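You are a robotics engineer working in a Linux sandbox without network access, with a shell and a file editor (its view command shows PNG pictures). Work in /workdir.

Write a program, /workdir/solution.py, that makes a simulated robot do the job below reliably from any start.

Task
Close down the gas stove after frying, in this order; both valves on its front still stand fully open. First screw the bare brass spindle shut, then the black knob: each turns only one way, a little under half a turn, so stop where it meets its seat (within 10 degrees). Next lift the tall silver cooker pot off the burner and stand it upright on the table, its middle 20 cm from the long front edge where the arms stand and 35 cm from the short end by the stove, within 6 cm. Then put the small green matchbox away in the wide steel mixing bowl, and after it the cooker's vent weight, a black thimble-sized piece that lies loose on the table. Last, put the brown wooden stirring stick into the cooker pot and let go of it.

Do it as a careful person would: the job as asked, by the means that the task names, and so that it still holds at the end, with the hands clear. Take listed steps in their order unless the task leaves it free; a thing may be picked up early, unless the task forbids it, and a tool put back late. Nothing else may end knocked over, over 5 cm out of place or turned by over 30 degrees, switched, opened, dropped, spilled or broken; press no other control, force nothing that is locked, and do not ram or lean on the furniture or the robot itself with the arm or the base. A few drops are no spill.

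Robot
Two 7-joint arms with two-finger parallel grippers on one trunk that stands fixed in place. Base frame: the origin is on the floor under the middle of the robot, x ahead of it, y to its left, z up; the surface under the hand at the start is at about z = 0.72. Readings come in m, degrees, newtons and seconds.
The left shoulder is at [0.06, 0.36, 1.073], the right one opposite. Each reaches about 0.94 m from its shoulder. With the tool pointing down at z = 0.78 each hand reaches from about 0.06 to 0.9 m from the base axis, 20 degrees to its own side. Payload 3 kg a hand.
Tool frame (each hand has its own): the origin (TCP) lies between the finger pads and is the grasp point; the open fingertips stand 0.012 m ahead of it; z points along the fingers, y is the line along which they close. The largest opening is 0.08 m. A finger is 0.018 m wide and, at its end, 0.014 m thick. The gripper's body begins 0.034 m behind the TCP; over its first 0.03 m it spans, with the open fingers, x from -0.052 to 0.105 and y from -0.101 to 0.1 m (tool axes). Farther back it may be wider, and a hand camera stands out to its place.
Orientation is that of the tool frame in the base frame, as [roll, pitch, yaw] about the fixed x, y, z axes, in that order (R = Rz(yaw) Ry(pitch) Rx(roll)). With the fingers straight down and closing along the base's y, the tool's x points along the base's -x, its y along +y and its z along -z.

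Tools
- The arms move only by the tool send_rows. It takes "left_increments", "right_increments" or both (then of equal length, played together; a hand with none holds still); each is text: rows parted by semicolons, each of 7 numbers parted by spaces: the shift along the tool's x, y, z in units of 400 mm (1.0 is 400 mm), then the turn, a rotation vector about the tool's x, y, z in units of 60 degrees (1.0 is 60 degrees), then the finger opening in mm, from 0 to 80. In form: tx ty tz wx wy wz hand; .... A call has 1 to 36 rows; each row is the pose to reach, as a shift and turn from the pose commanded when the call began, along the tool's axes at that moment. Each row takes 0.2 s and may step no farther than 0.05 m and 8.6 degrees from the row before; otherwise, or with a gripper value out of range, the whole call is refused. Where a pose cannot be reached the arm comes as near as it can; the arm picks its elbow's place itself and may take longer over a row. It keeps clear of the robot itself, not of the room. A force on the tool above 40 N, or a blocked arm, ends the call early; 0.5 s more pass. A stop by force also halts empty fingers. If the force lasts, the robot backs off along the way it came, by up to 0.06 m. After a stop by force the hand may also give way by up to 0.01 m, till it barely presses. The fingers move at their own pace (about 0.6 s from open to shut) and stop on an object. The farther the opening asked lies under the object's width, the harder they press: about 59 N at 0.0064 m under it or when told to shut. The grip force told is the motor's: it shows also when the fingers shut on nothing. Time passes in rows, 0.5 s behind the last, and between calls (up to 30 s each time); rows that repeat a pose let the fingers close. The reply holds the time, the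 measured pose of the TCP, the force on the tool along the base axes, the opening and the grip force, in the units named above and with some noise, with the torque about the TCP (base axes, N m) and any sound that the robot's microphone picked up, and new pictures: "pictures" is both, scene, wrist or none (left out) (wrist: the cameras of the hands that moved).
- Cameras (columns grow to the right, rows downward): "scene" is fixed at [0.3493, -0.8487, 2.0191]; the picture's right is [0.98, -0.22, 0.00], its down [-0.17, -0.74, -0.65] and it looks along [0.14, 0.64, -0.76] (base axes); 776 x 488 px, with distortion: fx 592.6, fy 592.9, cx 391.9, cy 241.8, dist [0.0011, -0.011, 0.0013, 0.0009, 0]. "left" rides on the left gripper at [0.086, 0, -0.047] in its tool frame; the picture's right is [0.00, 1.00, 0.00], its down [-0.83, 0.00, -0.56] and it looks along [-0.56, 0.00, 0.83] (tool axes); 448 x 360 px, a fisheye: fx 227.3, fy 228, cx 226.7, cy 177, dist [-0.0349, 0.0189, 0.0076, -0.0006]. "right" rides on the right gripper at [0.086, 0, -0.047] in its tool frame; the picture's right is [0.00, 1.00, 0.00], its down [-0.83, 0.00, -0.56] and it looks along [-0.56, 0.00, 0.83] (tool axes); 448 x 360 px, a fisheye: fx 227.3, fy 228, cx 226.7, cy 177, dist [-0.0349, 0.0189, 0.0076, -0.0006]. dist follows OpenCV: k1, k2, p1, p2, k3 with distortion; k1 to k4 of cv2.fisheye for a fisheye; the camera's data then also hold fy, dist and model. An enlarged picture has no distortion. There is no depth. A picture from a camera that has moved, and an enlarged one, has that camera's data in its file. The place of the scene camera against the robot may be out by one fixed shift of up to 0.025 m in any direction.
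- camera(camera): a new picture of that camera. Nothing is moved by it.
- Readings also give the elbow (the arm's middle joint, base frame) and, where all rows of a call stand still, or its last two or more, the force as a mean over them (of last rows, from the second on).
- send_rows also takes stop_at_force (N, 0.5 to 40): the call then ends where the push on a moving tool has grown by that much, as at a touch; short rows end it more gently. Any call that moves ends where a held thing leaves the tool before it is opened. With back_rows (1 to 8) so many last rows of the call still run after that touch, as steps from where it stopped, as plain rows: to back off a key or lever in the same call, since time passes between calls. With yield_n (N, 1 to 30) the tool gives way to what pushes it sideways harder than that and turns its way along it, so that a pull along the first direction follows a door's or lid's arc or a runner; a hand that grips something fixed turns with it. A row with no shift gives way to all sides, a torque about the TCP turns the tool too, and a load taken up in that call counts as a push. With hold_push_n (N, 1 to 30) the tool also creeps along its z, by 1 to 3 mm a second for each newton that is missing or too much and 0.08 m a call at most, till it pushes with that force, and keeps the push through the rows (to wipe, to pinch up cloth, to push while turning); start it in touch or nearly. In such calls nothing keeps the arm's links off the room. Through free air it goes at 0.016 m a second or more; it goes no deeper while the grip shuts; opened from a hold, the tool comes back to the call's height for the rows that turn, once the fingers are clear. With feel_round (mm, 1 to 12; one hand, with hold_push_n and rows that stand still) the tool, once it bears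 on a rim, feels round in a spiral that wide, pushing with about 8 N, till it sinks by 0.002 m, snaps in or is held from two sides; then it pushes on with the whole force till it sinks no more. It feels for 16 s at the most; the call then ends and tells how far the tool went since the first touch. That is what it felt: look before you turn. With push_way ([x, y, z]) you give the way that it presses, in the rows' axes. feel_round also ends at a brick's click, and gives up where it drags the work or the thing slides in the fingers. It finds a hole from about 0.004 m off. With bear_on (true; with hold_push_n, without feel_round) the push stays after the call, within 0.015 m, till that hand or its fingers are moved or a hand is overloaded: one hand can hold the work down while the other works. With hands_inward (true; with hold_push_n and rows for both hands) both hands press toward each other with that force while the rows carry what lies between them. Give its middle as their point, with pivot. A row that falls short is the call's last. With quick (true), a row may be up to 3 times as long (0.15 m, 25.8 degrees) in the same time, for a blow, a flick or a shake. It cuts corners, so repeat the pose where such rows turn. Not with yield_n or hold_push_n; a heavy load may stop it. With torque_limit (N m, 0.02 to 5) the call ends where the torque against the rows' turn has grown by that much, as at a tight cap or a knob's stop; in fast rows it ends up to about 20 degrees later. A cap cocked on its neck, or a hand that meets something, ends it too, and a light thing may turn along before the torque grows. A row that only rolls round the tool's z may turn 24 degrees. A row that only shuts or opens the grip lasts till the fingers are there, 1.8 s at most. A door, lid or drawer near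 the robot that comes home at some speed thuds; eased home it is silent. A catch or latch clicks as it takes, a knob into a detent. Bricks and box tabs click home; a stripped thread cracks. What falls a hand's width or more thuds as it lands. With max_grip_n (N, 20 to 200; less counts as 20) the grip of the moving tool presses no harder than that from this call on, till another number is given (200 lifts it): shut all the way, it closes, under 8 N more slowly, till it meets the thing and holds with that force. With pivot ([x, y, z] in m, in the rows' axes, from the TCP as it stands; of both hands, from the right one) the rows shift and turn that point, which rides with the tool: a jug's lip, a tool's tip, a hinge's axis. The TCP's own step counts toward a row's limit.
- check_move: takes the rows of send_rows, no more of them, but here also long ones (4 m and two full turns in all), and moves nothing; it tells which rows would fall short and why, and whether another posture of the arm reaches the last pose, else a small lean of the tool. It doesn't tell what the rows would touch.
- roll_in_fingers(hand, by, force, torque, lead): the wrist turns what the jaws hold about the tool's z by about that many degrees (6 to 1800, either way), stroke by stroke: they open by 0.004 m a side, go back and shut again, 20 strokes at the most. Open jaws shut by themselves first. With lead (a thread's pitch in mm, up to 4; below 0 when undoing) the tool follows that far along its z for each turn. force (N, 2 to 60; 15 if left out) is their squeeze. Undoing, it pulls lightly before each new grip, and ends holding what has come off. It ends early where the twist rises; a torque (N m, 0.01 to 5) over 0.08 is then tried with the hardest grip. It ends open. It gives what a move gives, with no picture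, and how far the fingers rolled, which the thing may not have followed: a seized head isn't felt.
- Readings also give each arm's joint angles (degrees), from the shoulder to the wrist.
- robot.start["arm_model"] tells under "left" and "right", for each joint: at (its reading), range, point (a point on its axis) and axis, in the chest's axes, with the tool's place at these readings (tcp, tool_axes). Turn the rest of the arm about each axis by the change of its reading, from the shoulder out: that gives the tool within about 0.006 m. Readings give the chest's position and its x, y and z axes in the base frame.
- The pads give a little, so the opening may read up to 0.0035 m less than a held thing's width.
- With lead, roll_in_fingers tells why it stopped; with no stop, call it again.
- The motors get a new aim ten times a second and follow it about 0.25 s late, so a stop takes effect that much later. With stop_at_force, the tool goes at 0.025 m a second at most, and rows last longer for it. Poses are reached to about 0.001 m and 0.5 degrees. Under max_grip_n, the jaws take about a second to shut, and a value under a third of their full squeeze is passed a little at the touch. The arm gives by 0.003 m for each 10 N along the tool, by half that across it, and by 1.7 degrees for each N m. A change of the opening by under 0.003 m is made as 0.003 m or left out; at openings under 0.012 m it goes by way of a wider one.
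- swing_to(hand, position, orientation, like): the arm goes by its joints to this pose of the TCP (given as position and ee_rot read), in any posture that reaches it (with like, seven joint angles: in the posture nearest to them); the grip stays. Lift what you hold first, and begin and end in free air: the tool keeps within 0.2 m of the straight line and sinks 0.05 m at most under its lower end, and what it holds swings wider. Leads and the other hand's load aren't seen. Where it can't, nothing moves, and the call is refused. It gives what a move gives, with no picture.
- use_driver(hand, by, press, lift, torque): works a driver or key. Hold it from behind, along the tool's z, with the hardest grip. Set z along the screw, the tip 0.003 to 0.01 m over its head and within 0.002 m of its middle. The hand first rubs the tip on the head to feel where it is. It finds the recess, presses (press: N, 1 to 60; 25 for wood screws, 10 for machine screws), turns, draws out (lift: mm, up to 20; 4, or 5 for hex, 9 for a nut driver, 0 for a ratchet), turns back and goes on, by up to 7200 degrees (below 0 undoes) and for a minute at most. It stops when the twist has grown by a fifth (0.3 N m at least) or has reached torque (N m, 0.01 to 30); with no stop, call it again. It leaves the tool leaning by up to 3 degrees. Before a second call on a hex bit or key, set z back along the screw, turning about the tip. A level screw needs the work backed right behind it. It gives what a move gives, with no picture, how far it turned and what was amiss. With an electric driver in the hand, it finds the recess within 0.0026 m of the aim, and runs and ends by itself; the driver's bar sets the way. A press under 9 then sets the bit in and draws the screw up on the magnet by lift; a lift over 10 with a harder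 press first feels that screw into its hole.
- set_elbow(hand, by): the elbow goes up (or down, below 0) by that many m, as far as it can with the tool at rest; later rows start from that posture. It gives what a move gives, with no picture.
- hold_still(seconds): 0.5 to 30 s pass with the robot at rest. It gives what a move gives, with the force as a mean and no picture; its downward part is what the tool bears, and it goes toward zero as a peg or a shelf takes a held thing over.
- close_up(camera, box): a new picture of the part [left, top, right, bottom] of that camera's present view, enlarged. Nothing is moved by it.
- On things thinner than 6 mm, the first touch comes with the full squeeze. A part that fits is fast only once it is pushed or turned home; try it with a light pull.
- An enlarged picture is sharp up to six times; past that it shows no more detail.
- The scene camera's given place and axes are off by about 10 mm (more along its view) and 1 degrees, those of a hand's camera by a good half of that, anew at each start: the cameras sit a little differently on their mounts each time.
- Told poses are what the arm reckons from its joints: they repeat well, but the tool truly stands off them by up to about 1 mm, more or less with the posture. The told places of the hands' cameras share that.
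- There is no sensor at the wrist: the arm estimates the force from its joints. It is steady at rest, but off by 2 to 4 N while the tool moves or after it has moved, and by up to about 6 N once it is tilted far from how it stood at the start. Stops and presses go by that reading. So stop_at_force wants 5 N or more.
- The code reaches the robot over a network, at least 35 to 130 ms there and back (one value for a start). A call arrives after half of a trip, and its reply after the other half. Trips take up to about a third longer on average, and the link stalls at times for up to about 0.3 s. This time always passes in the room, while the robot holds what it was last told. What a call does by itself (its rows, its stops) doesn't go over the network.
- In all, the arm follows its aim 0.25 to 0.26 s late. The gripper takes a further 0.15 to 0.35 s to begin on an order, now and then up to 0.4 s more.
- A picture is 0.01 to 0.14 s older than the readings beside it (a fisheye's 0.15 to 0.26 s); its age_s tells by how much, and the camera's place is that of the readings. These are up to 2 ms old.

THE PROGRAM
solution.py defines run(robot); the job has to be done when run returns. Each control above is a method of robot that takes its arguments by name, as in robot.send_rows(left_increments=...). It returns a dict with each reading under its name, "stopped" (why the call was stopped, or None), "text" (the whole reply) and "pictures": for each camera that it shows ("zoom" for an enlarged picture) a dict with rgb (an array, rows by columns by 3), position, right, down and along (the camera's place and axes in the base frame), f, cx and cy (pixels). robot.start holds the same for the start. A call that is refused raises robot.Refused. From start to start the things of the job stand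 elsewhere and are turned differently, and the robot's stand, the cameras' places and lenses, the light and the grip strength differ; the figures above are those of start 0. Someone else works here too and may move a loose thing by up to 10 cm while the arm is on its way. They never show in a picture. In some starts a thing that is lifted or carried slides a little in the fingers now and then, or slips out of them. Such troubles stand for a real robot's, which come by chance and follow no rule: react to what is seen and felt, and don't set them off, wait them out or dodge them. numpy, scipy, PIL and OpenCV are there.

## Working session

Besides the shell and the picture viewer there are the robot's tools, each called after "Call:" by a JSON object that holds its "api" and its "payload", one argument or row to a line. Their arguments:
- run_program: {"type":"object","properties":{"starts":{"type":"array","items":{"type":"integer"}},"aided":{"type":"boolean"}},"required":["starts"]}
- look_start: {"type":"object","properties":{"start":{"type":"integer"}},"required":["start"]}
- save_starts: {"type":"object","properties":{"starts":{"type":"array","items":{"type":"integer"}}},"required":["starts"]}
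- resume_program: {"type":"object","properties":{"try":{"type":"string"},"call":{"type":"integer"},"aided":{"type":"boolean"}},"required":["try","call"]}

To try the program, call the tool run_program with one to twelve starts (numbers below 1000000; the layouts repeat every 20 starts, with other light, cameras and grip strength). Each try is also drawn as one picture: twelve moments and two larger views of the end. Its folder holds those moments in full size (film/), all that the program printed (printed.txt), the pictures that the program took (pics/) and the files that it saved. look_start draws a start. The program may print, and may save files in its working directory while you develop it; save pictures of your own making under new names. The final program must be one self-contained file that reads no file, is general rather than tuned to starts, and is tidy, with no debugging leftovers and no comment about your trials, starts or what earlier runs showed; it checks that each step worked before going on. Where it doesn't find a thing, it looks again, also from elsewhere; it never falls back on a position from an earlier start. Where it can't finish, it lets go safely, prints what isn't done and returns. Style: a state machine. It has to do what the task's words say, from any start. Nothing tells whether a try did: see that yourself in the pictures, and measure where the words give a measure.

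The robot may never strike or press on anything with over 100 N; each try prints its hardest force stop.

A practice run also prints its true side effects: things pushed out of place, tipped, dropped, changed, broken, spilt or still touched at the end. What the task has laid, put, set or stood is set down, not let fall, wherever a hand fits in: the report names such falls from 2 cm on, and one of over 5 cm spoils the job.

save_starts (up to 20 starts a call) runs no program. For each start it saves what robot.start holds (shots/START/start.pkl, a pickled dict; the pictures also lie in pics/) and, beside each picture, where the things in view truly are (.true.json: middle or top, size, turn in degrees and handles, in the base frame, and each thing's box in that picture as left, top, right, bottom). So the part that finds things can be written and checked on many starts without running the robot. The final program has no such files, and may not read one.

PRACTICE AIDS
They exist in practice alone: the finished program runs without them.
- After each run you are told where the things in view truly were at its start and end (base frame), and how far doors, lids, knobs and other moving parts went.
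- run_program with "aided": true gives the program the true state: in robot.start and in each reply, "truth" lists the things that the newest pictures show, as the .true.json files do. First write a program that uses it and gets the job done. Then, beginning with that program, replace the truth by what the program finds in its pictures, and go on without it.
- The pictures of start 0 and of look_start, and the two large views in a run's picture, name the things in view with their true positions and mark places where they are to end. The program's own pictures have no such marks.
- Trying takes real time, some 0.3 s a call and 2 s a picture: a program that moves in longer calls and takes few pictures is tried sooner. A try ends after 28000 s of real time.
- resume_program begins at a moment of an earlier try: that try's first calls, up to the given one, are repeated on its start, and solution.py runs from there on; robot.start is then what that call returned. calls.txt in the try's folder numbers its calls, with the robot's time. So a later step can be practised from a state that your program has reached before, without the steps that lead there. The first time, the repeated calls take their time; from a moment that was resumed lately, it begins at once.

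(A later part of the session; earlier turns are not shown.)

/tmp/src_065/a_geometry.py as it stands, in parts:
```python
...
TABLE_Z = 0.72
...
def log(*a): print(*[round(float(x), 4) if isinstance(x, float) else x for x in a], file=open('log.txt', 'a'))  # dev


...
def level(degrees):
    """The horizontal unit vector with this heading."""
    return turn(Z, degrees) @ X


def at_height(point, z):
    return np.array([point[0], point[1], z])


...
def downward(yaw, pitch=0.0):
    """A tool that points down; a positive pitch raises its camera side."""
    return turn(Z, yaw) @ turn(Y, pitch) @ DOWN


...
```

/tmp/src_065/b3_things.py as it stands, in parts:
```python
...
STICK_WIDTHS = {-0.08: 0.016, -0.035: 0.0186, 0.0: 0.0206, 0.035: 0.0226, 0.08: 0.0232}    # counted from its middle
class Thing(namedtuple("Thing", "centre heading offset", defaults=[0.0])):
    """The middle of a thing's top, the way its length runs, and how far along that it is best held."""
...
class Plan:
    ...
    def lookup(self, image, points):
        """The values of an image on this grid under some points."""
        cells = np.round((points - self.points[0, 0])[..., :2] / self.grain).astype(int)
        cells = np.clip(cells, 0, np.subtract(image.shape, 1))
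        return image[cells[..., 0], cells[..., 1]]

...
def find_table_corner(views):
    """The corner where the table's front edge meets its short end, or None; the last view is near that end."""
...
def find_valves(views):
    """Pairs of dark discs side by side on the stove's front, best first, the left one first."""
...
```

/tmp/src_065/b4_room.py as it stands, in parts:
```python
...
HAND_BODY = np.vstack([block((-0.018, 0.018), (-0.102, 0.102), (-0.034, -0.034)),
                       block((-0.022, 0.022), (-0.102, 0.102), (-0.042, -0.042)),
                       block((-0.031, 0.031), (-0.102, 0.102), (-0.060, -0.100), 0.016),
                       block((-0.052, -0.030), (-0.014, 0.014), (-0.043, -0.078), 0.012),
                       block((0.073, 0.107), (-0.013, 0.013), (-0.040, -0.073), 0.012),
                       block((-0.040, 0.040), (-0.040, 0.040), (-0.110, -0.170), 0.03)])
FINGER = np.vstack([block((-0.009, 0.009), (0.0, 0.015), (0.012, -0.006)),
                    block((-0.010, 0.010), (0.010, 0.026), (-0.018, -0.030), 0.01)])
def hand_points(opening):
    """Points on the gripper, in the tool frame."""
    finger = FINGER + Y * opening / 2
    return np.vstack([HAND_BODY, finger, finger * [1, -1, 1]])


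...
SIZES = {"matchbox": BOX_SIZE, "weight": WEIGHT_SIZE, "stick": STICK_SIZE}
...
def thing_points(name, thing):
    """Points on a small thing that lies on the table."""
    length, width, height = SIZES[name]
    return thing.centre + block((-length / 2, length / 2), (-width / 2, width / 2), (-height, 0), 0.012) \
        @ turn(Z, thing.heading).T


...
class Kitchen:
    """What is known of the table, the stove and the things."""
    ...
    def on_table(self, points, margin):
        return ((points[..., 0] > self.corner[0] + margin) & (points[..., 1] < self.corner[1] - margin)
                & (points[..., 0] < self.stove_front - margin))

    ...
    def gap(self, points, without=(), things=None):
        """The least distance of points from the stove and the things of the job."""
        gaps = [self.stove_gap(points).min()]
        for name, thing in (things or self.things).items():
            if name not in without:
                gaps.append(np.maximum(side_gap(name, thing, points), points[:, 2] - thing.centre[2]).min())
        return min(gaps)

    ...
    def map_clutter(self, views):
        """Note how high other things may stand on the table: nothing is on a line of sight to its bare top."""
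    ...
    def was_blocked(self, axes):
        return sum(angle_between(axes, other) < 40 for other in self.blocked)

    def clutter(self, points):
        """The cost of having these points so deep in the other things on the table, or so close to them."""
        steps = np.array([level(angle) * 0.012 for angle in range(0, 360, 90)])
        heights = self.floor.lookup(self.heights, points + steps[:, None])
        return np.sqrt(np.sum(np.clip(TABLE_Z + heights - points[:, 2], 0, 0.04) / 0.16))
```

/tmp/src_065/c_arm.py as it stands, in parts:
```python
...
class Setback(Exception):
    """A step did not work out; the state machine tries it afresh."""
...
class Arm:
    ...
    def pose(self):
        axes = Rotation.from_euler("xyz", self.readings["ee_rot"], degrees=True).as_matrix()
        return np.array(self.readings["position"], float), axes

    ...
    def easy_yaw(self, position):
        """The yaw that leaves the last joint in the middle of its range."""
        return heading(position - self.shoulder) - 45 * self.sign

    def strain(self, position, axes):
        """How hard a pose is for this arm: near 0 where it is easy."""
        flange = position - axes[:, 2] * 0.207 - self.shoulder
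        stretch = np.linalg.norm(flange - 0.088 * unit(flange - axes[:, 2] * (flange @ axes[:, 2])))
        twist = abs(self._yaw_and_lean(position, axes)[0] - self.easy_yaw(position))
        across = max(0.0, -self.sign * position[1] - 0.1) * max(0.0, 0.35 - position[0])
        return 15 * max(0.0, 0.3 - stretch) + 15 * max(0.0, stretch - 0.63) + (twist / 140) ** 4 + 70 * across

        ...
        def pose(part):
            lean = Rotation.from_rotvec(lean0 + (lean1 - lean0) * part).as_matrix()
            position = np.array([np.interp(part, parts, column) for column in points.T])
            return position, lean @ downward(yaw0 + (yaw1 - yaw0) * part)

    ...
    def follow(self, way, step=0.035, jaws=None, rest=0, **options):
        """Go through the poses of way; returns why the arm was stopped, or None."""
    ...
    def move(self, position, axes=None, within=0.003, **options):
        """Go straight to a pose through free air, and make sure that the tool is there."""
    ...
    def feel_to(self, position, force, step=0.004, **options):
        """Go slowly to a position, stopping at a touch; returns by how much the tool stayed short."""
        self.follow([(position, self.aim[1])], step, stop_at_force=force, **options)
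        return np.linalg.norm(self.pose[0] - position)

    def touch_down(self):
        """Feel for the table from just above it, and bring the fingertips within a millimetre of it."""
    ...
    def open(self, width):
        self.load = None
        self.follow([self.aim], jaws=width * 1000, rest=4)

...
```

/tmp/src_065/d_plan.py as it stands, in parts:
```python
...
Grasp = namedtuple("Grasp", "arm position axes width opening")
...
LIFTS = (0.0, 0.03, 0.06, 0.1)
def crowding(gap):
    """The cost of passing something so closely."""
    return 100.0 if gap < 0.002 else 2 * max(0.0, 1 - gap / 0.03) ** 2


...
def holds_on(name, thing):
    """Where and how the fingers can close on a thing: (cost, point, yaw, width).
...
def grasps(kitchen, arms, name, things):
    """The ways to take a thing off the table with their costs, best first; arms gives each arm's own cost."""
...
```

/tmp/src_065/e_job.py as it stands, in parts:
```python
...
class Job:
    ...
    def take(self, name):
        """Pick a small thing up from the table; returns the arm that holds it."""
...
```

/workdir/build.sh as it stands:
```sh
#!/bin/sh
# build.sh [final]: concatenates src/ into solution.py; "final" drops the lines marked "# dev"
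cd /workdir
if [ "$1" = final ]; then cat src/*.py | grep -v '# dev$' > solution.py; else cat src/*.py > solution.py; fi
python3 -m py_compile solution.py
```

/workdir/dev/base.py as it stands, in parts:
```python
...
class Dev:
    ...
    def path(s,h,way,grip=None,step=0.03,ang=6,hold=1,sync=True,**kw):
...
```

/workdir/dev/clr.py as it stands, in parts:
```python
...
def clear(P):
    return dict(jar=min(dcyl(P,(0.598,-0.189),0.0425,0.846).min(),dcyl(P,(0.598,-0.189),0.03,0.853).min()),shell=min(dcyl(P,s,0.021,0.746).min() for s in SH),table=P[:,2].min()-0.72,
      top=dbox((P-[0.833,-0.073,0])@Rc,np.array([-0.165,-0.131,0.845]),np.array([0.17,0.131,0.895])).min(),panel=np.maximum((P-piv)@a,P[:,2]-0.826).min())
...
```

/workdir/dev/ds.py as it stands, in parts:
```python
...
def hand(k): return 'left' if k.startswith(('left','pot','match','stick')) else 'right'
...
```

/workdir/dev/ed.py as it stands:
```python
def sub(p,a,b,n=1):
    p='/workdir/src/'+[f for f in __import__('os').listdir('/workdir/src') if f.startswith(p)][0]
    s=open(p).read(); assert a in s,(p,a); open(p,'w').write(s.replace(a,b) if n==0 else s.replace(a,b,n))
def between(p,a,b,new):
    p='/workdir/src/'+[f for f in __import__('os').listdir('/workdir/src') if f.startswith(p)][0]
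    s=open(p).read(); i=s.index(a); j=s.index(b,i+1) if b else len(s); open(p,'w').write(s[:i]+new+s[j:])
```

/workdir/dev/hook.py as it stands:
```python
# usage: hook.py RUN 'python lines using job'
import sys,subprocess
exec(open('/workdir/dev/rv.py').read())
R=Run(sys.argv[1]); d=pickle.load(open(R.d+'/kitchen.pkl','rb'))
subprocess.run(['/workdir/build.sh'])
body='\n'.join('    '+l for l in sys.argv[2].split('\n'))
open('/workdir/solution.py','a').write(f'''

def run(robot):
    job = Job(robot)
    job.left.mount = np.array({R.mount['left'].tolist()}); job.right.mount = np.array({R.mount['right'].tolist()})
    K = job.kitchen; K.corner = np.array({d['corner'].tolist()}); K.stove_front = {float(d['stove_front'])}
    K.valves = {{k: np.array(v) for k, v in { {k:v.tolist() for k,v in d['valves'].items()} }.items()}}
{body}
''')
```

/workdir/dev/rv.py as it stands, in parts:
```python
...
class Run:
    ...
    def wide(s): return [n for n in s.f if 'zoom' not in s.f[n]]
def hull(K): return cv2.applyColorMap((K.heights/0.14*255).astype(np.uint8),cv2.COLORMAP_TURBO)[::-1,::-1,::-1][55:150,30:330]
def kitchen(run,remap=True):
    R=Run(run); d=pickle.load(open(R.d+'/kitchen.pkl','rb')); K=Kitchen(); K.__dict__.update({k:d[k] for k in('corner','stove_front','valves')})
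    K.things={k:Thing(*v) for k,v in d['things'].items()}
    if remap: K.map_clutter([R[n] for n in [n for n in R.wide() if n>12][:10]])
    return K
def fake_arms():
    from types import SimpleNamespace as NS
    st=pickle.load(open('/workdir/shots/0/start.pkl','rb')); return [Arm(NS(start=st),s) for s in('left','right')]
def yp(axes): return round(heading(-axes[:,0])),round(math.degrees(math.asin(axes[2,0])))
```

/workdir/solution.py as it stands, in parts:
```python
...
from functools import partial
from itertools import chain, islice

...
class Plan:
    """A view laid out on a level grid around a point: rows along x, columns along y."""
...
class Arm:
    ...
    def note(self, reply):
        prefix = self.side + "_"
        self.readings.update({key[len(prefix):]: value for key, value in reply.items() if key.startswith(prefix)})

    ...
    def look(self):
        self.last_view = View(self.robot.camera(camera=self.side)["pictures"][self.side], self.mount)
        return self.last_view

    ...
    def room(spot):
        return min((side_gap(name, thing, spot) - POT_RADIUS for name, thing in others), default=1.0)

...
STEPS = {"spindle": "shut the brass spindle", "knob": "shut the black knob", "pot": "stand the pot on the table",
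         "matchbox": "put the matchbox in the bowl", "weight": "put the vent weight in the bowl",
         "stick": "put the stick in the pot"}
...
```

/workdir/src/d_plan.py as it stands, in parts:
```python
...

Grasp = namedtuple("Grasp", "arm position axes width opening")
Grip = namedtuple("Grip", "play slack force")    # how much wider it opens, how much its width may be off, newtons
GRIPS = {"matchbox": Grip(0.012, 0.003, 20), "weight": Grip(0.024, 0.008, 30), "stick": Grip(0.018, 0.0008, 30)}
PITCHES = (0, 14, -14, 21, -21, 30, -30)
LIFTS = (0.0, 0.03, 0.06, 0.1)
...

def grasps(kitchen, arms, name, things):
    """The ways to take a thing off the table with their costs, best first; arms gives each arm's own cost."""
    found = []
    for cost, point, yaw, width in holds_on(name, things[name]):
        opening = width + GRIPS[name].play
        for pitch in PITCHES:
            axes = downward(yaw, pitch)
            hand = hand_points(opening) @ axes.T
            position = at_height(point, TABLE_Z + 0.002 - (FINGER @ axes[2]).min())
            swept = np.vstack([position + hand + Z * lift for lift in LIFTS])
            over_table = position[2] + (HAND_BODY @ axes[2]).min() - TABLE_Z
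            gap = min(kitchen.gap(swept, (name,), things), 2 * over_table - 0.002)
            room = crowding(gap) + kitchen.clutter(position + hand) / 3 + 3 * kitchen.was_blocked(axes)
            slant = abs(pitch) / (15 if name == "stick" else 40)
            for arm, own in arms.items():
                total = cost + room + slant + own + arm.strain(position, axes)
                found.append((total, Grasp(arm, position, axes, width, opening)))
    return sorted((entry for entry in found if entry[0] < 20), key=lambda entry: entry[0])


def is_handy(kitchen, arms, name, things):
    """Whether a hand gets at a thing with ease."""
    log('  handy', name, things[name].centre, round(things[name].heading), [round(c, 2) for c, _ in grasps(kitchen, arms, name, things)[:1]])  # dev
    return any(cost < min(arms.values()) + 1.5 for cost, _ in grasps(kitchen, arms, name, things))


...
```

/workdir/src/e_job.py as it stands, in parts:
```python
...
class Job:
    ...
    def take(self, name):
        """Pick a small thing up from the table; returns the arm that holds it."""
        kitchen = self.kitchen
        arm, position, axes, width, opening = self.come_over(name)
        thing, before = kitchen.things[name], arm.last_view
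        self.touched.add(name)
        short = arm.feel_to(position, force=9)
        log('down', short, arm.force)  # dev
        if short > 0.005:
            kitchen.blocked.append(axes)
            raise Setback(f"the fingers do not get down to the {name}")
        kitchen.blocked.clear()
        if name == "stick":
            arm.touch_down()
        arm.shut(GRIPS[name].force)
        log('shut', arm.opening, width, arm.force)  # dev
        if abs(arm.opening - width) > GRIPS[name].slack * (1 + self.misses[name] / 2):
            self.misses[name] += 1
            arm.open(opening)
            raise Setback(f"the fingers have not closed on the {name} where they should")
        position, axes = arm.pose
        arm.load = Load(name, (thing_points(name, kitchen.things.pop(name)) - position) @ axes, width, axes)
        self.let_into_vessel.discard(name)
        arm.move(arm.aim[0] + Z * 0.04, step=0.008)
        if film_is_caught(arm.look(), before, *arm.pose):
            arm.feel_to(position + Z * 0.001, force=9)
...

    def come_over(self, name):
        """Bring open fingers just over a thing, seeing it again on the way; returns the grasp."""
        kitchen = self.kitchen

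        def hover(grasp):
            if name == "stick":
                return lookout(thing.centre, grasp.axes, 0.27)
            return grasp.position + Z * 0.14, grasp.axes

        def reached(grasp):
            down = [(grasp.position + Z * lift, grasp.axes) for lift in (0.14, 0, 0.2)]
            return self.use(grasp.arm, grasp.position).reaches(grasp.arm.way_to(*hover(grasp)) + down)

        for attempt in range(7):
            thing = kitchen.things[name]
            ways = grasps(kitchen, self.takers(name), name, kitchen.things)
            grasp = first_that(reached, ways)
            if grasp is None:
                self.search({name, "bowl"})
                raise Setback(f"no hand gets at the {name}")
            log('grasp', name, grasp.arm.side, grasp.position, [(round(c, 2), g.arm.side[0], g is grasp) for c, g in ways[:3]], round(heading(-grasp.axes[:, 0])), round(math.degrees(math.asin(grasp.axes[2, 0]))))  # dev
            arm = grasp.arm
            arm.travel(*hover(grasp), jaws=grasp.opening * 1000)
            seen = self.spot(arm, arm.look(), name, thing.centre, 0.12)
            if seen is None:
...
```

```bash
cd /workdir && cat > /tmp/a.py <<'E'
exec(open('/workdir/dev/rv.py').read())
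R=Run('065_start352'); w=[n for n in R.wide() if n>12][:10]; print(w,[R.hand[n] for n in w])
K=Kitchen(); V=[R[n] for n in w]
K.corner=find_table_corner([V[0],V[2]]); pr=find_valves([V[1],V[3]]); K.valves=dict(zip(('spindle','knob'),pr[0])); K.stove_front=np.mean(pr[0],axis=0)[0]-0.022
K.things={'bowl':Thing(np.array([0.358,-0.136,0.782]),0.),'matchbox':Thing(np.array([0.572,0.278,0.735]),-42.),'weight':Thing(np.array([0.473,-0.098,0.738]),0.),'stick':Thing(np.array([0.377,0.267,0.726]),118.)}
K.map_clutter(V)
print(K.corner,K.valves,K.stove_front)
K.things={'bowl':K.things['bowl'],'pot':Thing(np.array([0.374,0.123,0.855]),0.),'stick':Thing(np.array([0.476,-0.473,0.726]),89.)}
pickle.dump({**K.__dict__,'things':{k:tuple(v) for k,v in K.things.items()},'floor':0,'heights':K.heights.astype('f2')},open(R.d+'/kitchen.pkl','wb'))
h=hull(K); cv2.imwrite('/workdir/v/m.png',cv2.resize(h[:,:,::-1],None,fx=4,fy=4,interpolation=cv2.INTER_NEAREST))
A=fake_arms()
for c,g in grasps(K,{A[1]:0},'stick',K.things)[:24]: print(round(c,2),g.position,yp(g.axes),round(K.clutter(g.position+hand_points(g.opening)@g.axes.T),2))
for y in np.arange(-0.62,-0.32,0.02): print(round(y,2),[int(100*K.floor.lookup(K.heights,np.array([x,y,0]))) for x in np.arange(0.46,0.62,0.012)])
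E
python3 /tmp/a.py
```

```text
[14, 17, 21, 23, 25, 30, 34, 39, 43, 47] ['right', 'right', 'left', 'left', 'left', 'right', 'left', 'right', 'left', 'right']
[0.176 0.474 0.72 ] {'spindle': array([0.678, 0.33 , 0.792]), 'knob': array([ 0.67 , -0.046,  0.792])} 0.6520000000000001
4.87 [ 0.4746 -0.553   0.734 ] (89, 0) 14.44
5.41 [ 0.4746 -0.553   0.7358] (89, -14) 13.26
5.7 [ 0.4746 -0.553   0.7364] (89, -21) 12.7
5.76 [ 0.4746 -0.553   0.734 ] (-91, 0) 14.59
5.79 [ 0.4774 -0.393   0.734 ] (89, 0) 15.82
6.06 [ 0.4774 -0.393   0.734 ] (-91, 0) 15.84
6.11 [ 0.4746 -0.553   0.7358] (89, 14) 15.37
6.27 [ 0.4746 -0.553   0.7358] (-91, 14) 13.32
6.43 [ 0.4774 -0.393   0.7358] (89, 14) 14.94
6.54 [ 0.4746 -0.553   0.7364] (-91, 21) 12.74
6.67 [ 0.4774 -0.393   0.7358] (-91, -14) 14.87
6.76 [ 0.4746 -0.553   0.7364] (89, 21) 15.9
6.81 [ 0.4774 -0.393   0.7364] (89, 21) 14.69
6.99 [ 0.4746 -0.553   0.7369] (-91, 30) 12.29
7.01 [ 0.4746 -0.553   0.7358] (-91, -14) 15.53
7.03 [ 0.4774 -0.393   0.7358] (89, -14) 16.74
7.03 [ 0.4774 -0.393   0.7364] (-91, -21) 14.56
7.23 [ 0.4774 -0.393   0.7369] (89, 30) 14.14
7.33 [ 0.4774 -0.393   0.7358] (-91, 14) 16.86
7.58 [ 0.4746 -0.553   0.7369] (89, 30) 16.57
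7.64 [ 0.4774 -0.393   0.7364] (89, -21) 17.15
7.64 [ 0.4746 -0.553   0.7364] (-91, -21) 16.02
7.95 [ 0.4774 -0.393   0.7364] (-91, 21) 17.31
8.69 [ 0.4774 -0.393   0.7369] (-91, 30) 17.74
-0.62 [0, 0, 0, 0, 2, 3, 3, 3, 3, 4, 4, 2, 2, 2]
-0.6 [0, 0, 0, 0, 3, 4, 5, 5, 6, 6, 6, 5, 5, 5]
-0.58 [0, 0, 0, 0, 5, 6, 6, 9, 14, 12, 11, 9, 9, 9]
-0.56 [0, 0, 0, 0, 0, 6, 10, 10, 14, 14, 14, 13, 13, 13]
-0.54 [0, 0, 0, 0, 8, 9, 14, 12, 14, 14, 14, 14, 14, 14]
-0.52 [0, 14, 0, 8, 10, 12, 13, 13, 14, 14, 14, 14, 14, 14]
-0.5 [0, 0, 0, 10, 12, 13, 14, 14, 14, 14, 14, 14, 14, 14]
-0.48 [0, 0, 0, 11, 14, 14, 14, 14, 14, 14, 14, 14, 14, 14]
-0.46 [0, 0, 14, 11, 14, 14, 14, 14, 14, 14, 14, 14, 14, 14]
-0.44 [0, 0, 0, 11, 14, 14, 14, 14, 14, 14, 14, 14, 14, 14]
-0.42 [0, 0, 0, 0, 13, 14, 14, 14, 14, 14, 14, 14, 14, 14]
-0.4 [0, 0, 0, 0, 0, 14, 14, 14, 14, 14, 14, 14, 14, 14]
-0.38 [0, 0, 0, 0, 0, 0, 11, 14, 14, 14, 14, 14, 14, 14]
-0.36 [0, 0, 0, 0, 0, 0, 0, 0, 9, 14, 14, 14, 14, 14]
-0.34 [0, 0, 0, 0, 2, 2, 14, 14, 14, 14, 14, 14, 14, 14]
```

```bash
cd /workdir && python3 - <<'E'
import glob,re,collections
for name in ('stick','weight','matchbox'):
    out=[]
    for f in sorted(glob.glob('runs/0[56]*/log.txt')):
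        if int(f[5:8])<56: continue
        L=open(f).read().split('\n'); last=None
        for l in L:
            if l.startswith('grasp '+name):
                m=re.findall(r"\(([\d.]+), '.', (True|False)\)",l); last=(float(m[0][0]),any(t=='True' for c,t in m))
            if last and l.startswith('down '):
                out.append((last[0],f[5:17].replace('_start',':').rstrip('/'),last[1],float(l.split()[1])>0.005)); last=None
    out.sort(reverse=True); print(name,len(out),[(c,r,'' if t else 'not-top3','BLOCKED' if b else '') for c,r,t,b in out[:14]],'blocked:',[(c,r) for c,r,t,b in out if b])
E
grep -l "no hand gets" runs/0[56]*/printed.txt
```

```text
stick 106 [(2.92, '064:345', '', ''), (2.56, '064:342', '', ''), (2.02, '060:312', '', ''), (1.69, '060:305', '', ''), (1.55, '064:343', '', ''), (1.55, '059:232', '', ''), (1.44, '059:232', '', ''), (1.31, '059:225', 'not-top3', ''), (1.22, '063:323', '', ''), (1.2, '056:220', '', ''), (1.06, '064:348', '', ''), (0.99, '059:248', '', ''), (0.97, '063:310', '', ''), (0.95, '060:308', '', '')] blocked: [(0.22, '056:220'), (0.15, '064:340')]
weight 84 [(4.89, '063:323', '', ''), (4.78, '059:298', '', ''), (4.74, '059:258', '', ''), (4.57, '063:338', '', ''), (4.3, '059:243', '', ''), (4.28, '056:238', '', ''), (4.21, '060:318', '', ''), (4.08, '064:343', '', ''), (3.94, '059:278', '', ''), (3.93, '059:258', '', 'BLOCKED'), (3.84, '056:223', '', ''), (3.8, '059:298', '', 'BLOCKED'), (3.78, '059:278', '', 'BLOCKED'), (3.77, '060:303', '', '')] blocked: [(3.93, '059:258'), (3.8, '059:298'), (3.78, '059:278'), (3.77, '059:258'), (3.67, '063:338'), (3.46, '063:338')]
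matchbox 59 [(8.48, '059:278', '', ''), (8.22, '063:338', '', ''), (8.19, '059:298', '', ''), (7.97, '059:258', '', ''), (7.88, '056:238', '', ''), (7.75, '060:318', '', ''), (7.44, '060:306', '', ''), (7.43, '059:246', '', ''), (7.36, '056:226', '', ''), (6.99, '064:346', '', ''), (6.97, '056:227', '', ''), (6.9, '063:326', '', ''), (6.9, '060:307', '', ''), (6.87, '056:228', '', '')] blocked: []
runs/050_start101/printed.txt
runs/050_start2/printed.txt
runs/052_start11/printed.txt
runs/052_start4/printed.txt
runs/053_start206/printed.txt
runs/056_start223/printed.txt
```

```bash
cd /workdir && cat > dev/hem.py <<'E'
exec(open('/workdir/dev/rv.py').read())
import multiprocessing as mp
def runs():
    out={}
    for f in sorted(glob.glob('/workdir/runs/06[034]_start*/kitchen.pkl')):
        r=f.split('/')[-2]; s=int(r.split('start')[1])
        if s in(303,) or r=='063_start311': continue
        out[s%20]=r
    return out
def load(r):
    f=f'/tmp/K_{r}.pkl'
    if os.path.exists(f): return pickle.load(open(f,'rb'))
    K=kitchen(r); K.floor.rgb=K.floor.light=None; pickle.dump(K,open(f,'wb')); return K
def takers(K,A,name):
    over=K.things['bowl'].centre if name!='stick' else K.pot_goal
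    return {a:min(a.strain(over,downward(a.easy_yaw(over))),2) for a in A}
def cases(r,name,n=24):
    K=load(r); A=fake_arms(); rng=np.random.default_rng(1)
    txt=open(f'/workdir/runs/{r}/log.txt').read().split('\n')
    base=K.things[name]
    import re
    if name=='stick':
        l=[l for l in txt if l.startswith('spot') and ' stick (' in l][-1]
        v=[float(x) for x in re.findall(r'-?\d+\.?\d*',l)]; base=Thing(np.array(v[:3]),v[3])
    K.things['pot']=Thing(K.pot_goal,0.)
    for o in {'stick':('matchbox','weight'),'weight':('matchbox',),'matchbox':()}[name]: K.things.pop(o)
    if name!='stick': K.things.pop('stick')
    k=0
    for _ in range(400):
        t=Thing(base.centre+level(rng.uniform(0,360))*rng.uniform(.05,.1),base.heading)
        pts=thing_points(name,t)
        if not K.on_table(pts,0.005).all() or K.gap(pts,(name,))<0.01 or np.mean(K.floor.lookup(K.heights,pts)>0.02)>0.05: continue
        K.things[name]=t; yield K,A,t
        k+=1
        if k==n: return
def one(a):
    r,name=a; out=[]
    for K,A,t in cases(r,name):
        T=takers(K,A,name); g=grasps(K,T,name,K.things)
        out.append((round(g[0][0]-min(T.values()),1) if g else 99, round(K.clutter(g[0][1].position+hand_points(g[0][1].opening)@g[0][1].axes.T),1) if g else 99))
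    return r,name,out
if __name__=='__main__':
    R=runs(); print(len(R))
    with mp.Pool(min(8,os.cpu_count())) as p:
        p.map(load,list(R.values()))
        for name in sys.argv[1:]:
            allc=[]
            for r,_,o in p.map(one,[(r,name) for r in R.values()]):
                allc+=o; bad=sorted([x for x in o if x[0]>4],reverse=True)
                print(name,r,len(o),bad[:6])
            c=np.array(allc)[:,0]; print('==',name,len(c),[(t,round(np.mean(c>t),3)) for t in(2,3,4,6,8,20)])
E
nproc; time OMP_NUM_THREADS=1 python3 dev/hem.py stick weight matchbox 2>&1 | sed 's/np.float64//g' | cut -c1-170
```

```text
2
20
stick 064_start340 24 []
stick 064_start341 24 []
stick 064_start342 24 [(99, 99), (99, 99), (4.5, 0.0)]
stick 064_start344 24 []
stick 064_start345 24 []
stick 064_start346 24 []
stick 064_start347 24 []
stick 064_start348 24 []
stick 064_start349 24 []
stick 063_start332 24 []
stick 063_start338 24 [(99, 99)]
stick 064_start350 24 []
stick 063_start313 24 []
stick 063_start314 24 []
stick 063_start315 24 []
stick 063_start316 24 [(4.2, 0.0)]
stick 063_start317 24 []
stick 063_start319 24 []
stick 064_start343 24 [(99, 99), (4.3, 0.0)]
stick 064_start311 24 []
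== stick 480 [(2, 0.096), (3, 0.025), (4, 0.015), (6, 0.008), (8, 0.008), (20, 0.008)]
weight 064_start340 24 []
weight 064_start341 24 []
weight 064_start342 24 []
weight 064_start344 24 []
weight 064_start345 24 []
weight 064_start346 24 []
weight 064_start347 24 []
weight 064_start348 24 []
weight 064_start349 24 []
weight 063_start332 24 [(99, 99), (99, 99)]
weight 063_start338 24 [(4.4, 11.4), (4.3, 11.1)]
weight 064_start350 24 [(4.9, 11.8)]
weight 063_start313 24 []
weight 063_start314 24 []
weight 063_start315 24 []
weight 063_start316 24 []
weight 063_start317 24 []
weight 063_start319 24 []
weight 064_start343 24 [(5.6, 11.1), (5.2, 9.9), (5.2, 9.8), (4.3, 8.4), (4.2, 9.2), (4.2, 7.4)]
weight 064_start311 24 []
== weight 480 [(2, 0.144), (3, 0.052), (4, 0.023), (6, 0.004), (8, 0.004), (20, 0.004)]
matchbox 064_start340 24 [(7.7, 7.4), (6.6, 4.3), (6.2, 5.1), (6.1, 8.5), (6.1, 6.3), (6.1, 5.3)]
matchbox 064_start341 24 [(6.5, 4.4), (6.2, 5.2), (6.1, 6.3), (6.1, 5.2), (6.0, 6.2), (5.8, 8.3)]
matchbox 064_start342 24 [(99, 99), (6.5, 3.7), (6.2, 4.7), (6.1, 6.0), (6.1, 4.7), (6.0, 8.3)]
matchbox 064_start344 24 [(6.0, 3.7), (5.8, 5.5), (5.7, 5.7), (5.7, 5.3), (5.7, 4.6), (5.7, 4.5)]
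matchbox 064_start345 24 [(6.3, 4.7), (6.1, 9.0), (6.1, 6.2), (6.1, 5.9), (6.1, 5.6), (6.0, 6.5)]
matchbox 064_start346 24 [(99, 99), (6.2, 4.6), (6.0, 8.9), (5.9, 8.5), (5.8, 5.3), (5.8, 5.1)]
matchbox 064_start347 24 [(99, 99), (7.9, 9.0), (6.3, 8.8), (6.2, 4.5), (6.1, 6.9), (5.9, 6.2)]
matchbox 064_start348 24 [(99, 99), (6.5, 4.7), (6.3, 7.0), (6.2, 7.0), (6.1, 5.3), (6.0, 8.8)]
matchbox 064_start349 24 [(6.6, 7.8), (6.4, 4.5), (6.1, 5.6), (6.0, 5.8), (6.0, 5.6), (6.0, 5.2)]
matchbox 063_start332 24 [(5.9, 3.8), (5.7, 7.7), (5.7, 4.9), (5.6, 7.5), (5.6, 5.0), (5.6, 4.3)]
matchbox 063_start338 24 [(6.3, 3.8), (6.0, 4.9), (5.9, 8.6), (5.9, 4.4), (5.8, 5.5), (5.8, 5.5)]
matchbox 064_start350 24 [(6.5, 4.1), (6.1, 4.7), (6.0, 4.9), (5.9, 5.7), (5.9, 4.7), (5.7, 7.6)]
matchbox 063_start313 24 [(6.3, 4.3), (5.9, 6.1), (5.9, 5.1), (5.9, 5.0), (5.8, 8.0), (5.8, 5.8)]
matchbox 063_start314 24 [(6.2, 4.2), (6.0, 5.4), (5.9, 8.6), (5.9, 8.4), (5.9, 5.6), (5.8, 4.8)]
matchbox 063_start315 24 [(6.1, 8.5), (6.0, 3.8), (5.8, 5.4), (5.7, 7.7), (5.7, 5.5), (5.7, 5.0)]
matchbox 063_start316 24 [(6.7, 4.2), (6.2, 4.8), (6.1, 6.1), (6.1, 5.0), (6.0, 6.0), (6.0, 5.4)]
matchbox 063_start317 24 [(6.3, 4.0), (5.9, 4.9), (5.8, 7.9), (5.8, 5.5), (5.8, 4.2), (5.7, 7.9)]
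matchbox 063_start319 24 [(6.4, 3.9), (6.1, 8.1), (6.0, 5.9), (6.0, 4.9), (6.0, 4.5), (5.9, 5.7)]
matchbox 064_start343 24 [(6.0, 4.1), (5.8, 8.3), (5.8, 8.0), (5.7, 5.1), (5.7, 5.0), (5.6, 5.4)]
matchbox 064_start311 24 [(6.0, 3.5), (5.7, 4.7), (5.6, 4.3), (5.6, 4.1), (5.5, 5.1), (5.4, 6.9)]
== matchbox 480 [(2, 0.848), (3, 0.796), (4, 0.721), (6, 0.1), (8, 0.008), (20, 0.008)]
real	0m52.812s
user	1m34.254s
sys	0m1.320s
```

```bash
cd /workdir && cat > /tmp/e.py <<'E'
exec(open('/workdir/dev/ed.py').read())
between('d','Grasp = namedtuple','PITCHES =','''Grasp = namedtuple("Grasp", "arm position axes width opening pull", defaults=[None])
Grip = namedtuple("Grip", "play slack force dearest")    # extra opening, tolerance of the width, newtons, highest cost
GRIPS = {"matchbox": Grip(0.012, 0.003, 20, 12), "weight": Grip(0.024, 0.008, 30, 6),
         "stick": Grip(0.018, 0.0008, 30, 4)}
''')
between('d','def grasps(','def is_handy','''def ranked_ways(kitchen, arms, name, things, ways):
    """Ways to bring the hand down at a thing, best first, each with its cost; arms gives each arm's own cost."""
    found = []
    for cost, way in ways:
        hand = way.position + hand_points(way.opening) @ way.axes.T
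        over_table = way.position[2] + (HAND_BODY @ way.axes[2]).min() - TABLE_Z
        shifts = [Z * lift for lift in LIFTS] + ([] if way.pull is None else [way.pull / 2, way.pull])
        gap = min(kitchen.gap(np.vstack([hand + shift for shift in shifts]), (name,), things), 2 * over_table - 0.002)
        clutter = max(kitchen.clutter(hand + shift) for shift in shifts if shift[2] == 0)
        cost += crowding(gap) + clutter / 3 + 3 * kitchen.was_blocked(way.axes)
        found += [(cost + own + arm.strain(way.position, way.axes), way._replace(arm=arm)) for arm, own in arms.items()]
    return sorted((entry for entry in found if entry[0] < 20), key=lambda entry: entry[0])


def tips_over(point, axes):
    """The position of a tool turned like this whose fingertips are 2 mm over a point."""
    return point + Z * (0.002 - (FINGER @ axes[2]).min())


def grasps(kitchen, arms, name, things):
    """The ways to take a thing off the table."""
    ways = [(cost + abs(pitch) / (15 if name == "stick" else 40),
             Grasp(None, tips_over(at_height(point, TABLE_Z), axes), axes, width, width + GRIPS[name].play))
            for cost, point, yaw, width in holds_on(name, things[name])
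            for pitch in PITCHES for axes in [downward(yaw, pitch)]]
    return ranked_ways(kitchen, arms, name, things, ways)


def pulls(kitchen, arms, name):
    """The ways to press the shut fingertips on a thing and draw it to where it is easiest to take."""
    thing = kitchen.things[name]
    points = thing_points(name, thing)

    def cost_after(pull):
        path = points + np.linspace(0.25, 1, 4)[:, None, None] * pull
        moved = {**kitchen.things, name: thing._replace(centre=thing.centre + pull)}
        if not kitchen.on_table(path[-1], 0.02).all() or kitchen.gap(np.vstack(path), (name,)) < 0.005:
            return math.inf
        best = min((cost for cost, _ in grasps(kitchen, arms, name, moved)), default=math.inf)
        return best + max(map(kitchen.clutter, path)) + 5 * np.linalg.norm(pull)

    cost, angle, length = min((cost_after(level(angle) * length), angle, length)
                              for angle in range(0, 360, 30) for length in (0.05, 0.1))
    top = at_height(thing.centre, TABLE_Z + SIZES[name][2])
    spots = [(10 * abs(along), top + level(thing.heading) * along) for along in STICK_WIDTHS] \\
        if name == "stick" else [(0.0, top)]
    ways = [(own + abs(pitch) / 30, Grasp(None, tips_over(spot, axes) - at_height(axes[:, 2], 0) * 0.012, axes,
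                                          0.0, 0.0, level(angle) * length))
            for own, spot in spots for yaw in range(0, 360, 15) for pitch in PITCHES for axes in [downward(yaw, pitch)]]
    return ranked_ways(kitchen, dict.fromkeys(arms, 0.0), name, kitchen.things, ways) if cost < math.inf else []


''')
sub('e','''        arm, position, axes, width, opening = self.come_over(name)
        thing, before = kitchen.things[name], arm.last_view
''','''        arm, position, axes, width, opening, pull = self.come_over(name)
        thing, before = kitchen.things[name], arm.last_view
''')
sub('e','''        kitchen.blocked.clear()
        if name == "stick":
            arm.touch_down()
''','''        kitchen.blocked.clear()
        if pull is not None:
            self.pull_out(arm, name, pull)
            raise Setback(f"the {name} was hemmed in")
        if name == "stick":
            arm.touch_down()
''')
sub('e','''    def come_over(self, name):''','''    def pull_out(self, arm, name, pull):
        """Press on the thing under the fingertips, and draw it over the table."""
        arm.touch_down()
        position, axes = arm.aim
        arm.follow([(position - Z * 0.003, axes)], rest=1)
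        log('pressed', arm.force, arm.pose[0] - arm.aim[0])  # dev
        arm.feel_to(arm.aim[0] + pull, force=15)
        log('pulled', arm.force, arm.pose[0] - arm.aim[0], arm.pose[0] - position)  # dev
        thing = self.kitchen.things[name]
        self.kitchen.things[name] = thing._replace(centre=thing.centre + at_height(arm.pose[0] - position, 0))
        arm.move(arm.aim[0] + Z * 0.04, step=0.01)

    def ways_to_take(self, name):
        """The grasps of a thing; if it is hemmed in, the ways to pull it out come first."""
        kitchen, takers = self.kitchen, self.takers(name)
        ways = grasps(kitchen, takers, name, kitchen.things)
        if ways and ways[0][0] < min(takers.values()) + GRIPS[name].dearest and len(kitchen.blocked) < 3:
            return ways
        return pulls(kitchen, takers, name)[:60] + ways

    def come_over(self, name):''')
sub('e','''            ways = grasps(kitchen, self.takers(name), name, kitchen.things)
''','''            ways = self.ways_to_take(name)
''')
E
python3 /tmp/e.py && ./build.sh && cat > /tmp/a.py <<'E'
exec(open('/workdir/dev/rv.py').read())
import time
K=kitchen('065_start352',remap=False); R=Run('065_start352'); T=dict(K.things)
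K.things={'bowl':T['bowl'],'matchbox':Thing(np.array([0.572,0.278,0.735]),-42.),'weight':Thing(np.array([0.473,-0.098,0.738]),0.),'stick':Thing(np.array([0.377,0.267,0.726]),118.)}
K.map_clutter([R[n] for n in [n for n in R.wide() if n>12][:10]]); K.things=T
A=fake_arms(); tk={A[0]:0.1,A[1]:0.1}
for c,g in grasps(K,tk,'stick',K.things)[:3]: print(round(c,2),g.position,yp(g.axes))
t=time.time(); P=pulls(K,tk,'stick'); print(time.time()-t,len(P))
for c,g in P[:12]: print(round(c,2),g.arm.side,g.position,yp(g.axes),g.pull)
E
python3 /tmp/a.py
```

```text
4.97 [ 0.4746 -0.553   0.734 ] (89, 0)
5.51 [ 0.4746 -0.553   0.7358] (89, -14)
5.8 [ 0.4746 -0.553   0.7364] (89, -21)
1.8636746406555176 1680
2.05 right [ 0.4732 -0.3919  0.7454] (-15, -21) [-0.0866 -0.05    0.    ]
2.07 right [ 0.4716 -0.556   0.7454] (45, -21) [-0.0866 -0.05    0.    ]
2.15 right [ 0.4726 -0.555   0.7448] (45, -14) [-0.0866 -0.05    0.    ]
2.19 right [ 0.4709 -0.5551  0.7454] (30, -21) [-0.0866 -0.05    0.    ]
2.21 right [ 0.4721 -0.5544  0.7448] (30, -14) [-0.0866 -0.05    0.    ]
2.32 right [ 0.4746 -0.3923  0.7448] (-15, -14) [-0.0866 -0.05    0.    ]
2.35 right [ 0.4718 -0.5537  0.7448] (15, -14) [-0.0866 -0.05    0.    ]
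2.38 right [ 0.4737 -0.3909  0.7454] (-30, -21) [-0.0866 -0.05    0.    ]
2.38 right [ 0.4725 -0.5567  0.7454] (60, -21) [-0.0866 -0.05    0.    ]
2.4 right [ 0.4746 -0.553   0.743 ] (30, 0) [-0.0866 -0.05    0.    ]
2.46 right [ 0.4704 -0.5541  0.7454] (15, -21) [-0.0866 -0.05    0.    ]
2.47 right [ 0.4731 -0.393   0.7454] (0, -21) [-0.0866 -0.05    0.    ]
```

```bash
cd /workdir && cat > /tmp/e.py <<'E'
exec(open('/workdir/dev/ed.py').read())
between('d','def tips_over(','def is_handy','''def grasps(kitchen, arms, name, things):
    """The ways to take a thing off the table."""
    ways = []
    for (cost, point, yaw, width), pitch in product(holds_on(name, things[name]), PITCHES):
        axes = downward(yaw, pitch)
        position = at_height(point, TABLE_Z + 0.002 - (FINGER @ axes[2]).min())
        slant = abs(pitch) / (15 if name == "stick" else 40)
        ways.append((cost + slant, Grasp(None, position, axes, width, width + GRIPS[name].play)))
    return ranked_ways(kitchen, arms, name, things, ways)


def best_pull(kitchen, arms, name):
    """The shift over the table that makes a thing easiest to take, or None."""
    thing = kitchen.things[name]
    points = thing_points(name, thing)

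    def cost_of(pull):
        path = points + np.linspace(0.25, 1, 4)[:, None, None] * pull
        if not kitchen.on_table(path[-1], 0.02).all() or kitchen.gap(np.vstack(path), (name,)) < 0.005:
            return math.inf
        moved = {**kitchen.things, name: thing._replace(centre=thing.centre + pull)}
        easiest = min((cost for cost, _ in grasps(kitchen, arms, name, moved)), default=math.inf)
        return easiest + max(map(kitchen.clutter, path)) + 5 * np.linalg.norm(pull)

    shifts = [level(angle) * length for angle in range(0, 360, 30) for length in (0.05, 0.1)]
    cost, pull = min(zip(map(cost_of, shifts), shifts), key=lambda entry: entry[0])
    return pull if cost < math.inf else None


def pulls(kitchen, arms, name):
    """The ways to press the shut fingertips on a thing and draw it to where there is more room."""
    thing, pull, ways = kitchen.things[name], best_pull(kitchen, arms, name), []
    if pull is None:
        return []
    top = at_height(thing.centre, TABLE_Z + SIZES[name][2] + 0.002)
    for along, yaw, pitch in product(STICK_WIDTHS if name == "stick" else [0.0], range(0, 360, 15), PITCHES):
        axes = downward(yaw, pitch)
        position = top + level(thing.heading) * along - axes @ [-0.009 * np.sign(pitch), 0, 0.012]
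        ways.append((10 * abs(along) + abs(pitch) / 30, Grasp(None, position, axes, 0.0, 0.0, pull)))
    return ranked_ways(kitchen, dict.fromkeys(arms, 0.0), name, kitchen.things, ways)


''')
sub('a','from itertools import chain, islice','from itertools import chain, islice, product')
E
python3 /tmp/e.py && ./build.sh && python3 /tmp/a.py | head -8
cat > dev/hook2.py <<'E'
# usage: hook2.py RUN 'python lines using job,K' ; also restores the clutter map and things from kitchen.pkl
import sys,subprocess,zlib,base64
exec(open('/workdir/dev/rv.py').read())
R=Run(sys.argv[1]); d=pickle.load(open(R.d+'/kitchen.pkl','rb'))
H=base64.b64encode(zlib.compress(np.round(d['heights'].astype(float)*100).astype(np.uint8).tobytes())).decode()
pre=f'''import zlib, base64
K.heights = np.frombuffer(zlib.decompress(base64.b64decode("{H}")), np.uint8).reshape({d['heights'].shape}) / 100
K.floor = Plan(job.right.look(), np.array([0.5, -0.1, TABLE_Z]), (0.4, 0.75), 0.004)
K.spare = distance_transform_edt(K.heights < 0.025) * 0.004
K.things = {{k: Thing(np.array(v[0]), *v[1:]) for k, v in { {k:(v[0].tolist(),*map(float,v[1:])) for k,v in d['things'].items()} }.items()}}
for arm in job.arms: arm.note(robot.hold_still(seconds=0.5)); arm.aim = arm.pose; arm.jaws = min(80.0, arm.opening * 1000)
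'''
subprocess.run([sys.executable,'/workdir/dev/hook.py',sys.argv[1],pre+sys.argv[2]])
E
cat > /tmp/b.py <<'E'
exec(open('/tmp/a.py').read().split('A=fake')[0])
E
python3 - <<'E'
import subprocess,sys
subprocess.run([sys.executable,'/workdir/dev/hook2.py','065_start352','''K.things["stick"] = Thing(np.array([0.386,-0.495,0.726]), 90.0)
job.done = set(STEPS) - {"stick"}
job.calibrate = lambda: "stick"
job.run()'''])
E
tail -12 solution.py | cut -c1-150
```

```text
4.97 [ 0.4746 -0.553   0.734 ] (89, 0)
5.51 [ 0.4746 -0.553   0.7358] (89, -14)
5.8 [ 0.4746 -0.553   0.7364] (89, -21)
1.9240553379058838 1680
2.4 right [ 0.4746 -0.553   0.743 ] (30, 0) [-0.0866 -0.05    0.    ]
2.46 right [ 0.4775 -0.5501  0.7454] (45, -21) [-0.0866 -0.05    0.    ]
2.48 right [ 0.4782 -0.5509  0.7454] (30, -21) [-0.0866 -0.05    0.    ]
2.54 right [ 0.4814 -0.3941  0.7454] (-15, -21) [-0.0866 -0.05    0.    ]
    K = job.kitchen; K.corner = np.array([0.1760000000000001, 0.4740000000000002, 0.72]); K.stove_front = 0.6520000000000001
    K.valves = {k: np.array(v) for k, v in {'spindle': [0.6780000000000002, 0.3300000000000006, 0.792], 'knob': [0.6700000000000002, -0.04599999999999
    import zlib, base64
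    K.heights = np.frombuffer(zlib.decompress(base64.b64decode("eJzt3euWqjgQQGEvyF3e/3FPqlKBcFGxVXIW7O/HrLHtAdwdAWGWOZ0AAAAAAAAAAAAAAAAAAPt0Fqk34ljO3s
    K.floor = Plan(job.right.look(), np.array([0.5, -0.1, TABLE_Z]), (0.4, 0.75), 0.004)
    K.spare = distance_transform_edt(K.heights < 0.025) * 0.004
    K.things = {k: Thing(np.array(v[0]), *v[1:]) for k, v in {'bowl': ([0.358, -0.136, 0.782], 0.0, 0.0), 'pot': ([0.374, 0.123, 0.855], 0.0, 0.0), 's
    for arm in job.arms: arm.note(robot.hold_still(seconds=0.5)); arm.aim = arm.pose; arm.jaws = min(80.0, arm.opening * 1000)
    K.things["stick"] = Thing(np.array([0.386,-0.495,0.726]), 90.0)
    job.done = set(STEPS) - {"stick"}
    job.calibrate = lambda: "stick"
    job.run()
```

Call:
{"api": "resume_program", "payload": {
  "try": "runs/065_start352",
  "call": 277
}}

```text
start 352: the program ran to its end; ended at 629 s after 102 calls; force stops 0; side effects: wooden stirring stick was let fall 2 cm into its place; picture: runs/066_start352/film.png
truly, at the start (base frame, m): brass gas spindle middle [0.661, 0.322, 0.795], turned to 160.0 degrees (shut 0.0, open 160.0); black gas knob middle [0.661, -0.042, 0.795], turned to 160.0 degrees (shut 0.0, open 160.0); pressure cooker pot middle [0.833, 0.303, 0.913], turned -90.0 degrees; cooking table top [0.535, -0.266, 0.72], turned -90.0 degrees; matchbox middle [0.572, 0.278, 0.727], turned -42.0 degrees; steel mixing bowl middle [0.358, -0.136, 0.751], turned -15.0 degrees; cooker vent weight middle [0.473, -0.098, 0.729], turned -93.0 degrees; wooden stirring stick middle [0.377, 0.267, 0.724], turned -62.0 degrees; blue jar lid middle [0.598, -0.139, 0.838], turned -90.0 degrees; minus key middle [0.709, 0.033, 0.9], slid to -0.0 (shut 0.0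, open 0.002); egg middle [0.824, -0.052, 0.927], turned 169.0 degrees; egg middle [0.83, 0.002, 0.927], turned 22.0 degrees; turmeric jar middle [0.598, -0.139, 0.781], turned -90.0 degrees
truly, at the end (base frame, m): brass gas spindle middle [0.661, 0.322, 0.795], turned to 0.0 degrees (shut 0.0, open 160.0); black gas knob middle [0.661, -0.042, 0.795], turned to 0.0 degrees (shut 0.0, open 160.0); pressure cooker pot middle [0.374, 0.123, 0.788], turned -90.0 degrees; cooking table top [0.535, -0.266, 0.72], turned -90.0 degrees; matchbox middle [0.364, -0.125, 0.731], turned -120.0 degrees; steel mixing bowl middle [0.358, -0.136, 0.751], turned -15.0 degrees; cooker vent weight middle [0.347, -0.155, 0.733], turned -40.0 degrees; wooden stirring stick middle [0.374, 0.122, 0.768], turned -73.0 degrees
truly, parts that move: brass gas spindle turns from 0 (shut) to 160 (open) degrees: 160 at the start, -0 to 160 on the way, 0 at the end; black gas knob turns from 0 (shut) to 160 (open) degrees: 160 at the start, -0 to 160 on the way, 0 at the end; minus key slides from 0 (shut) to 2 (open) mm: -0 at the start, -0 to -0 on the way, -0 at the end; matchbox tray slides from 0 (shut) to 36 (open) mm: 0 at the start, 0 to 0 on the way, 0 at the end
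stick: the right arm does not reach [ 0.39 -0.44  0.78]
stick: the stick was hemmed in
```

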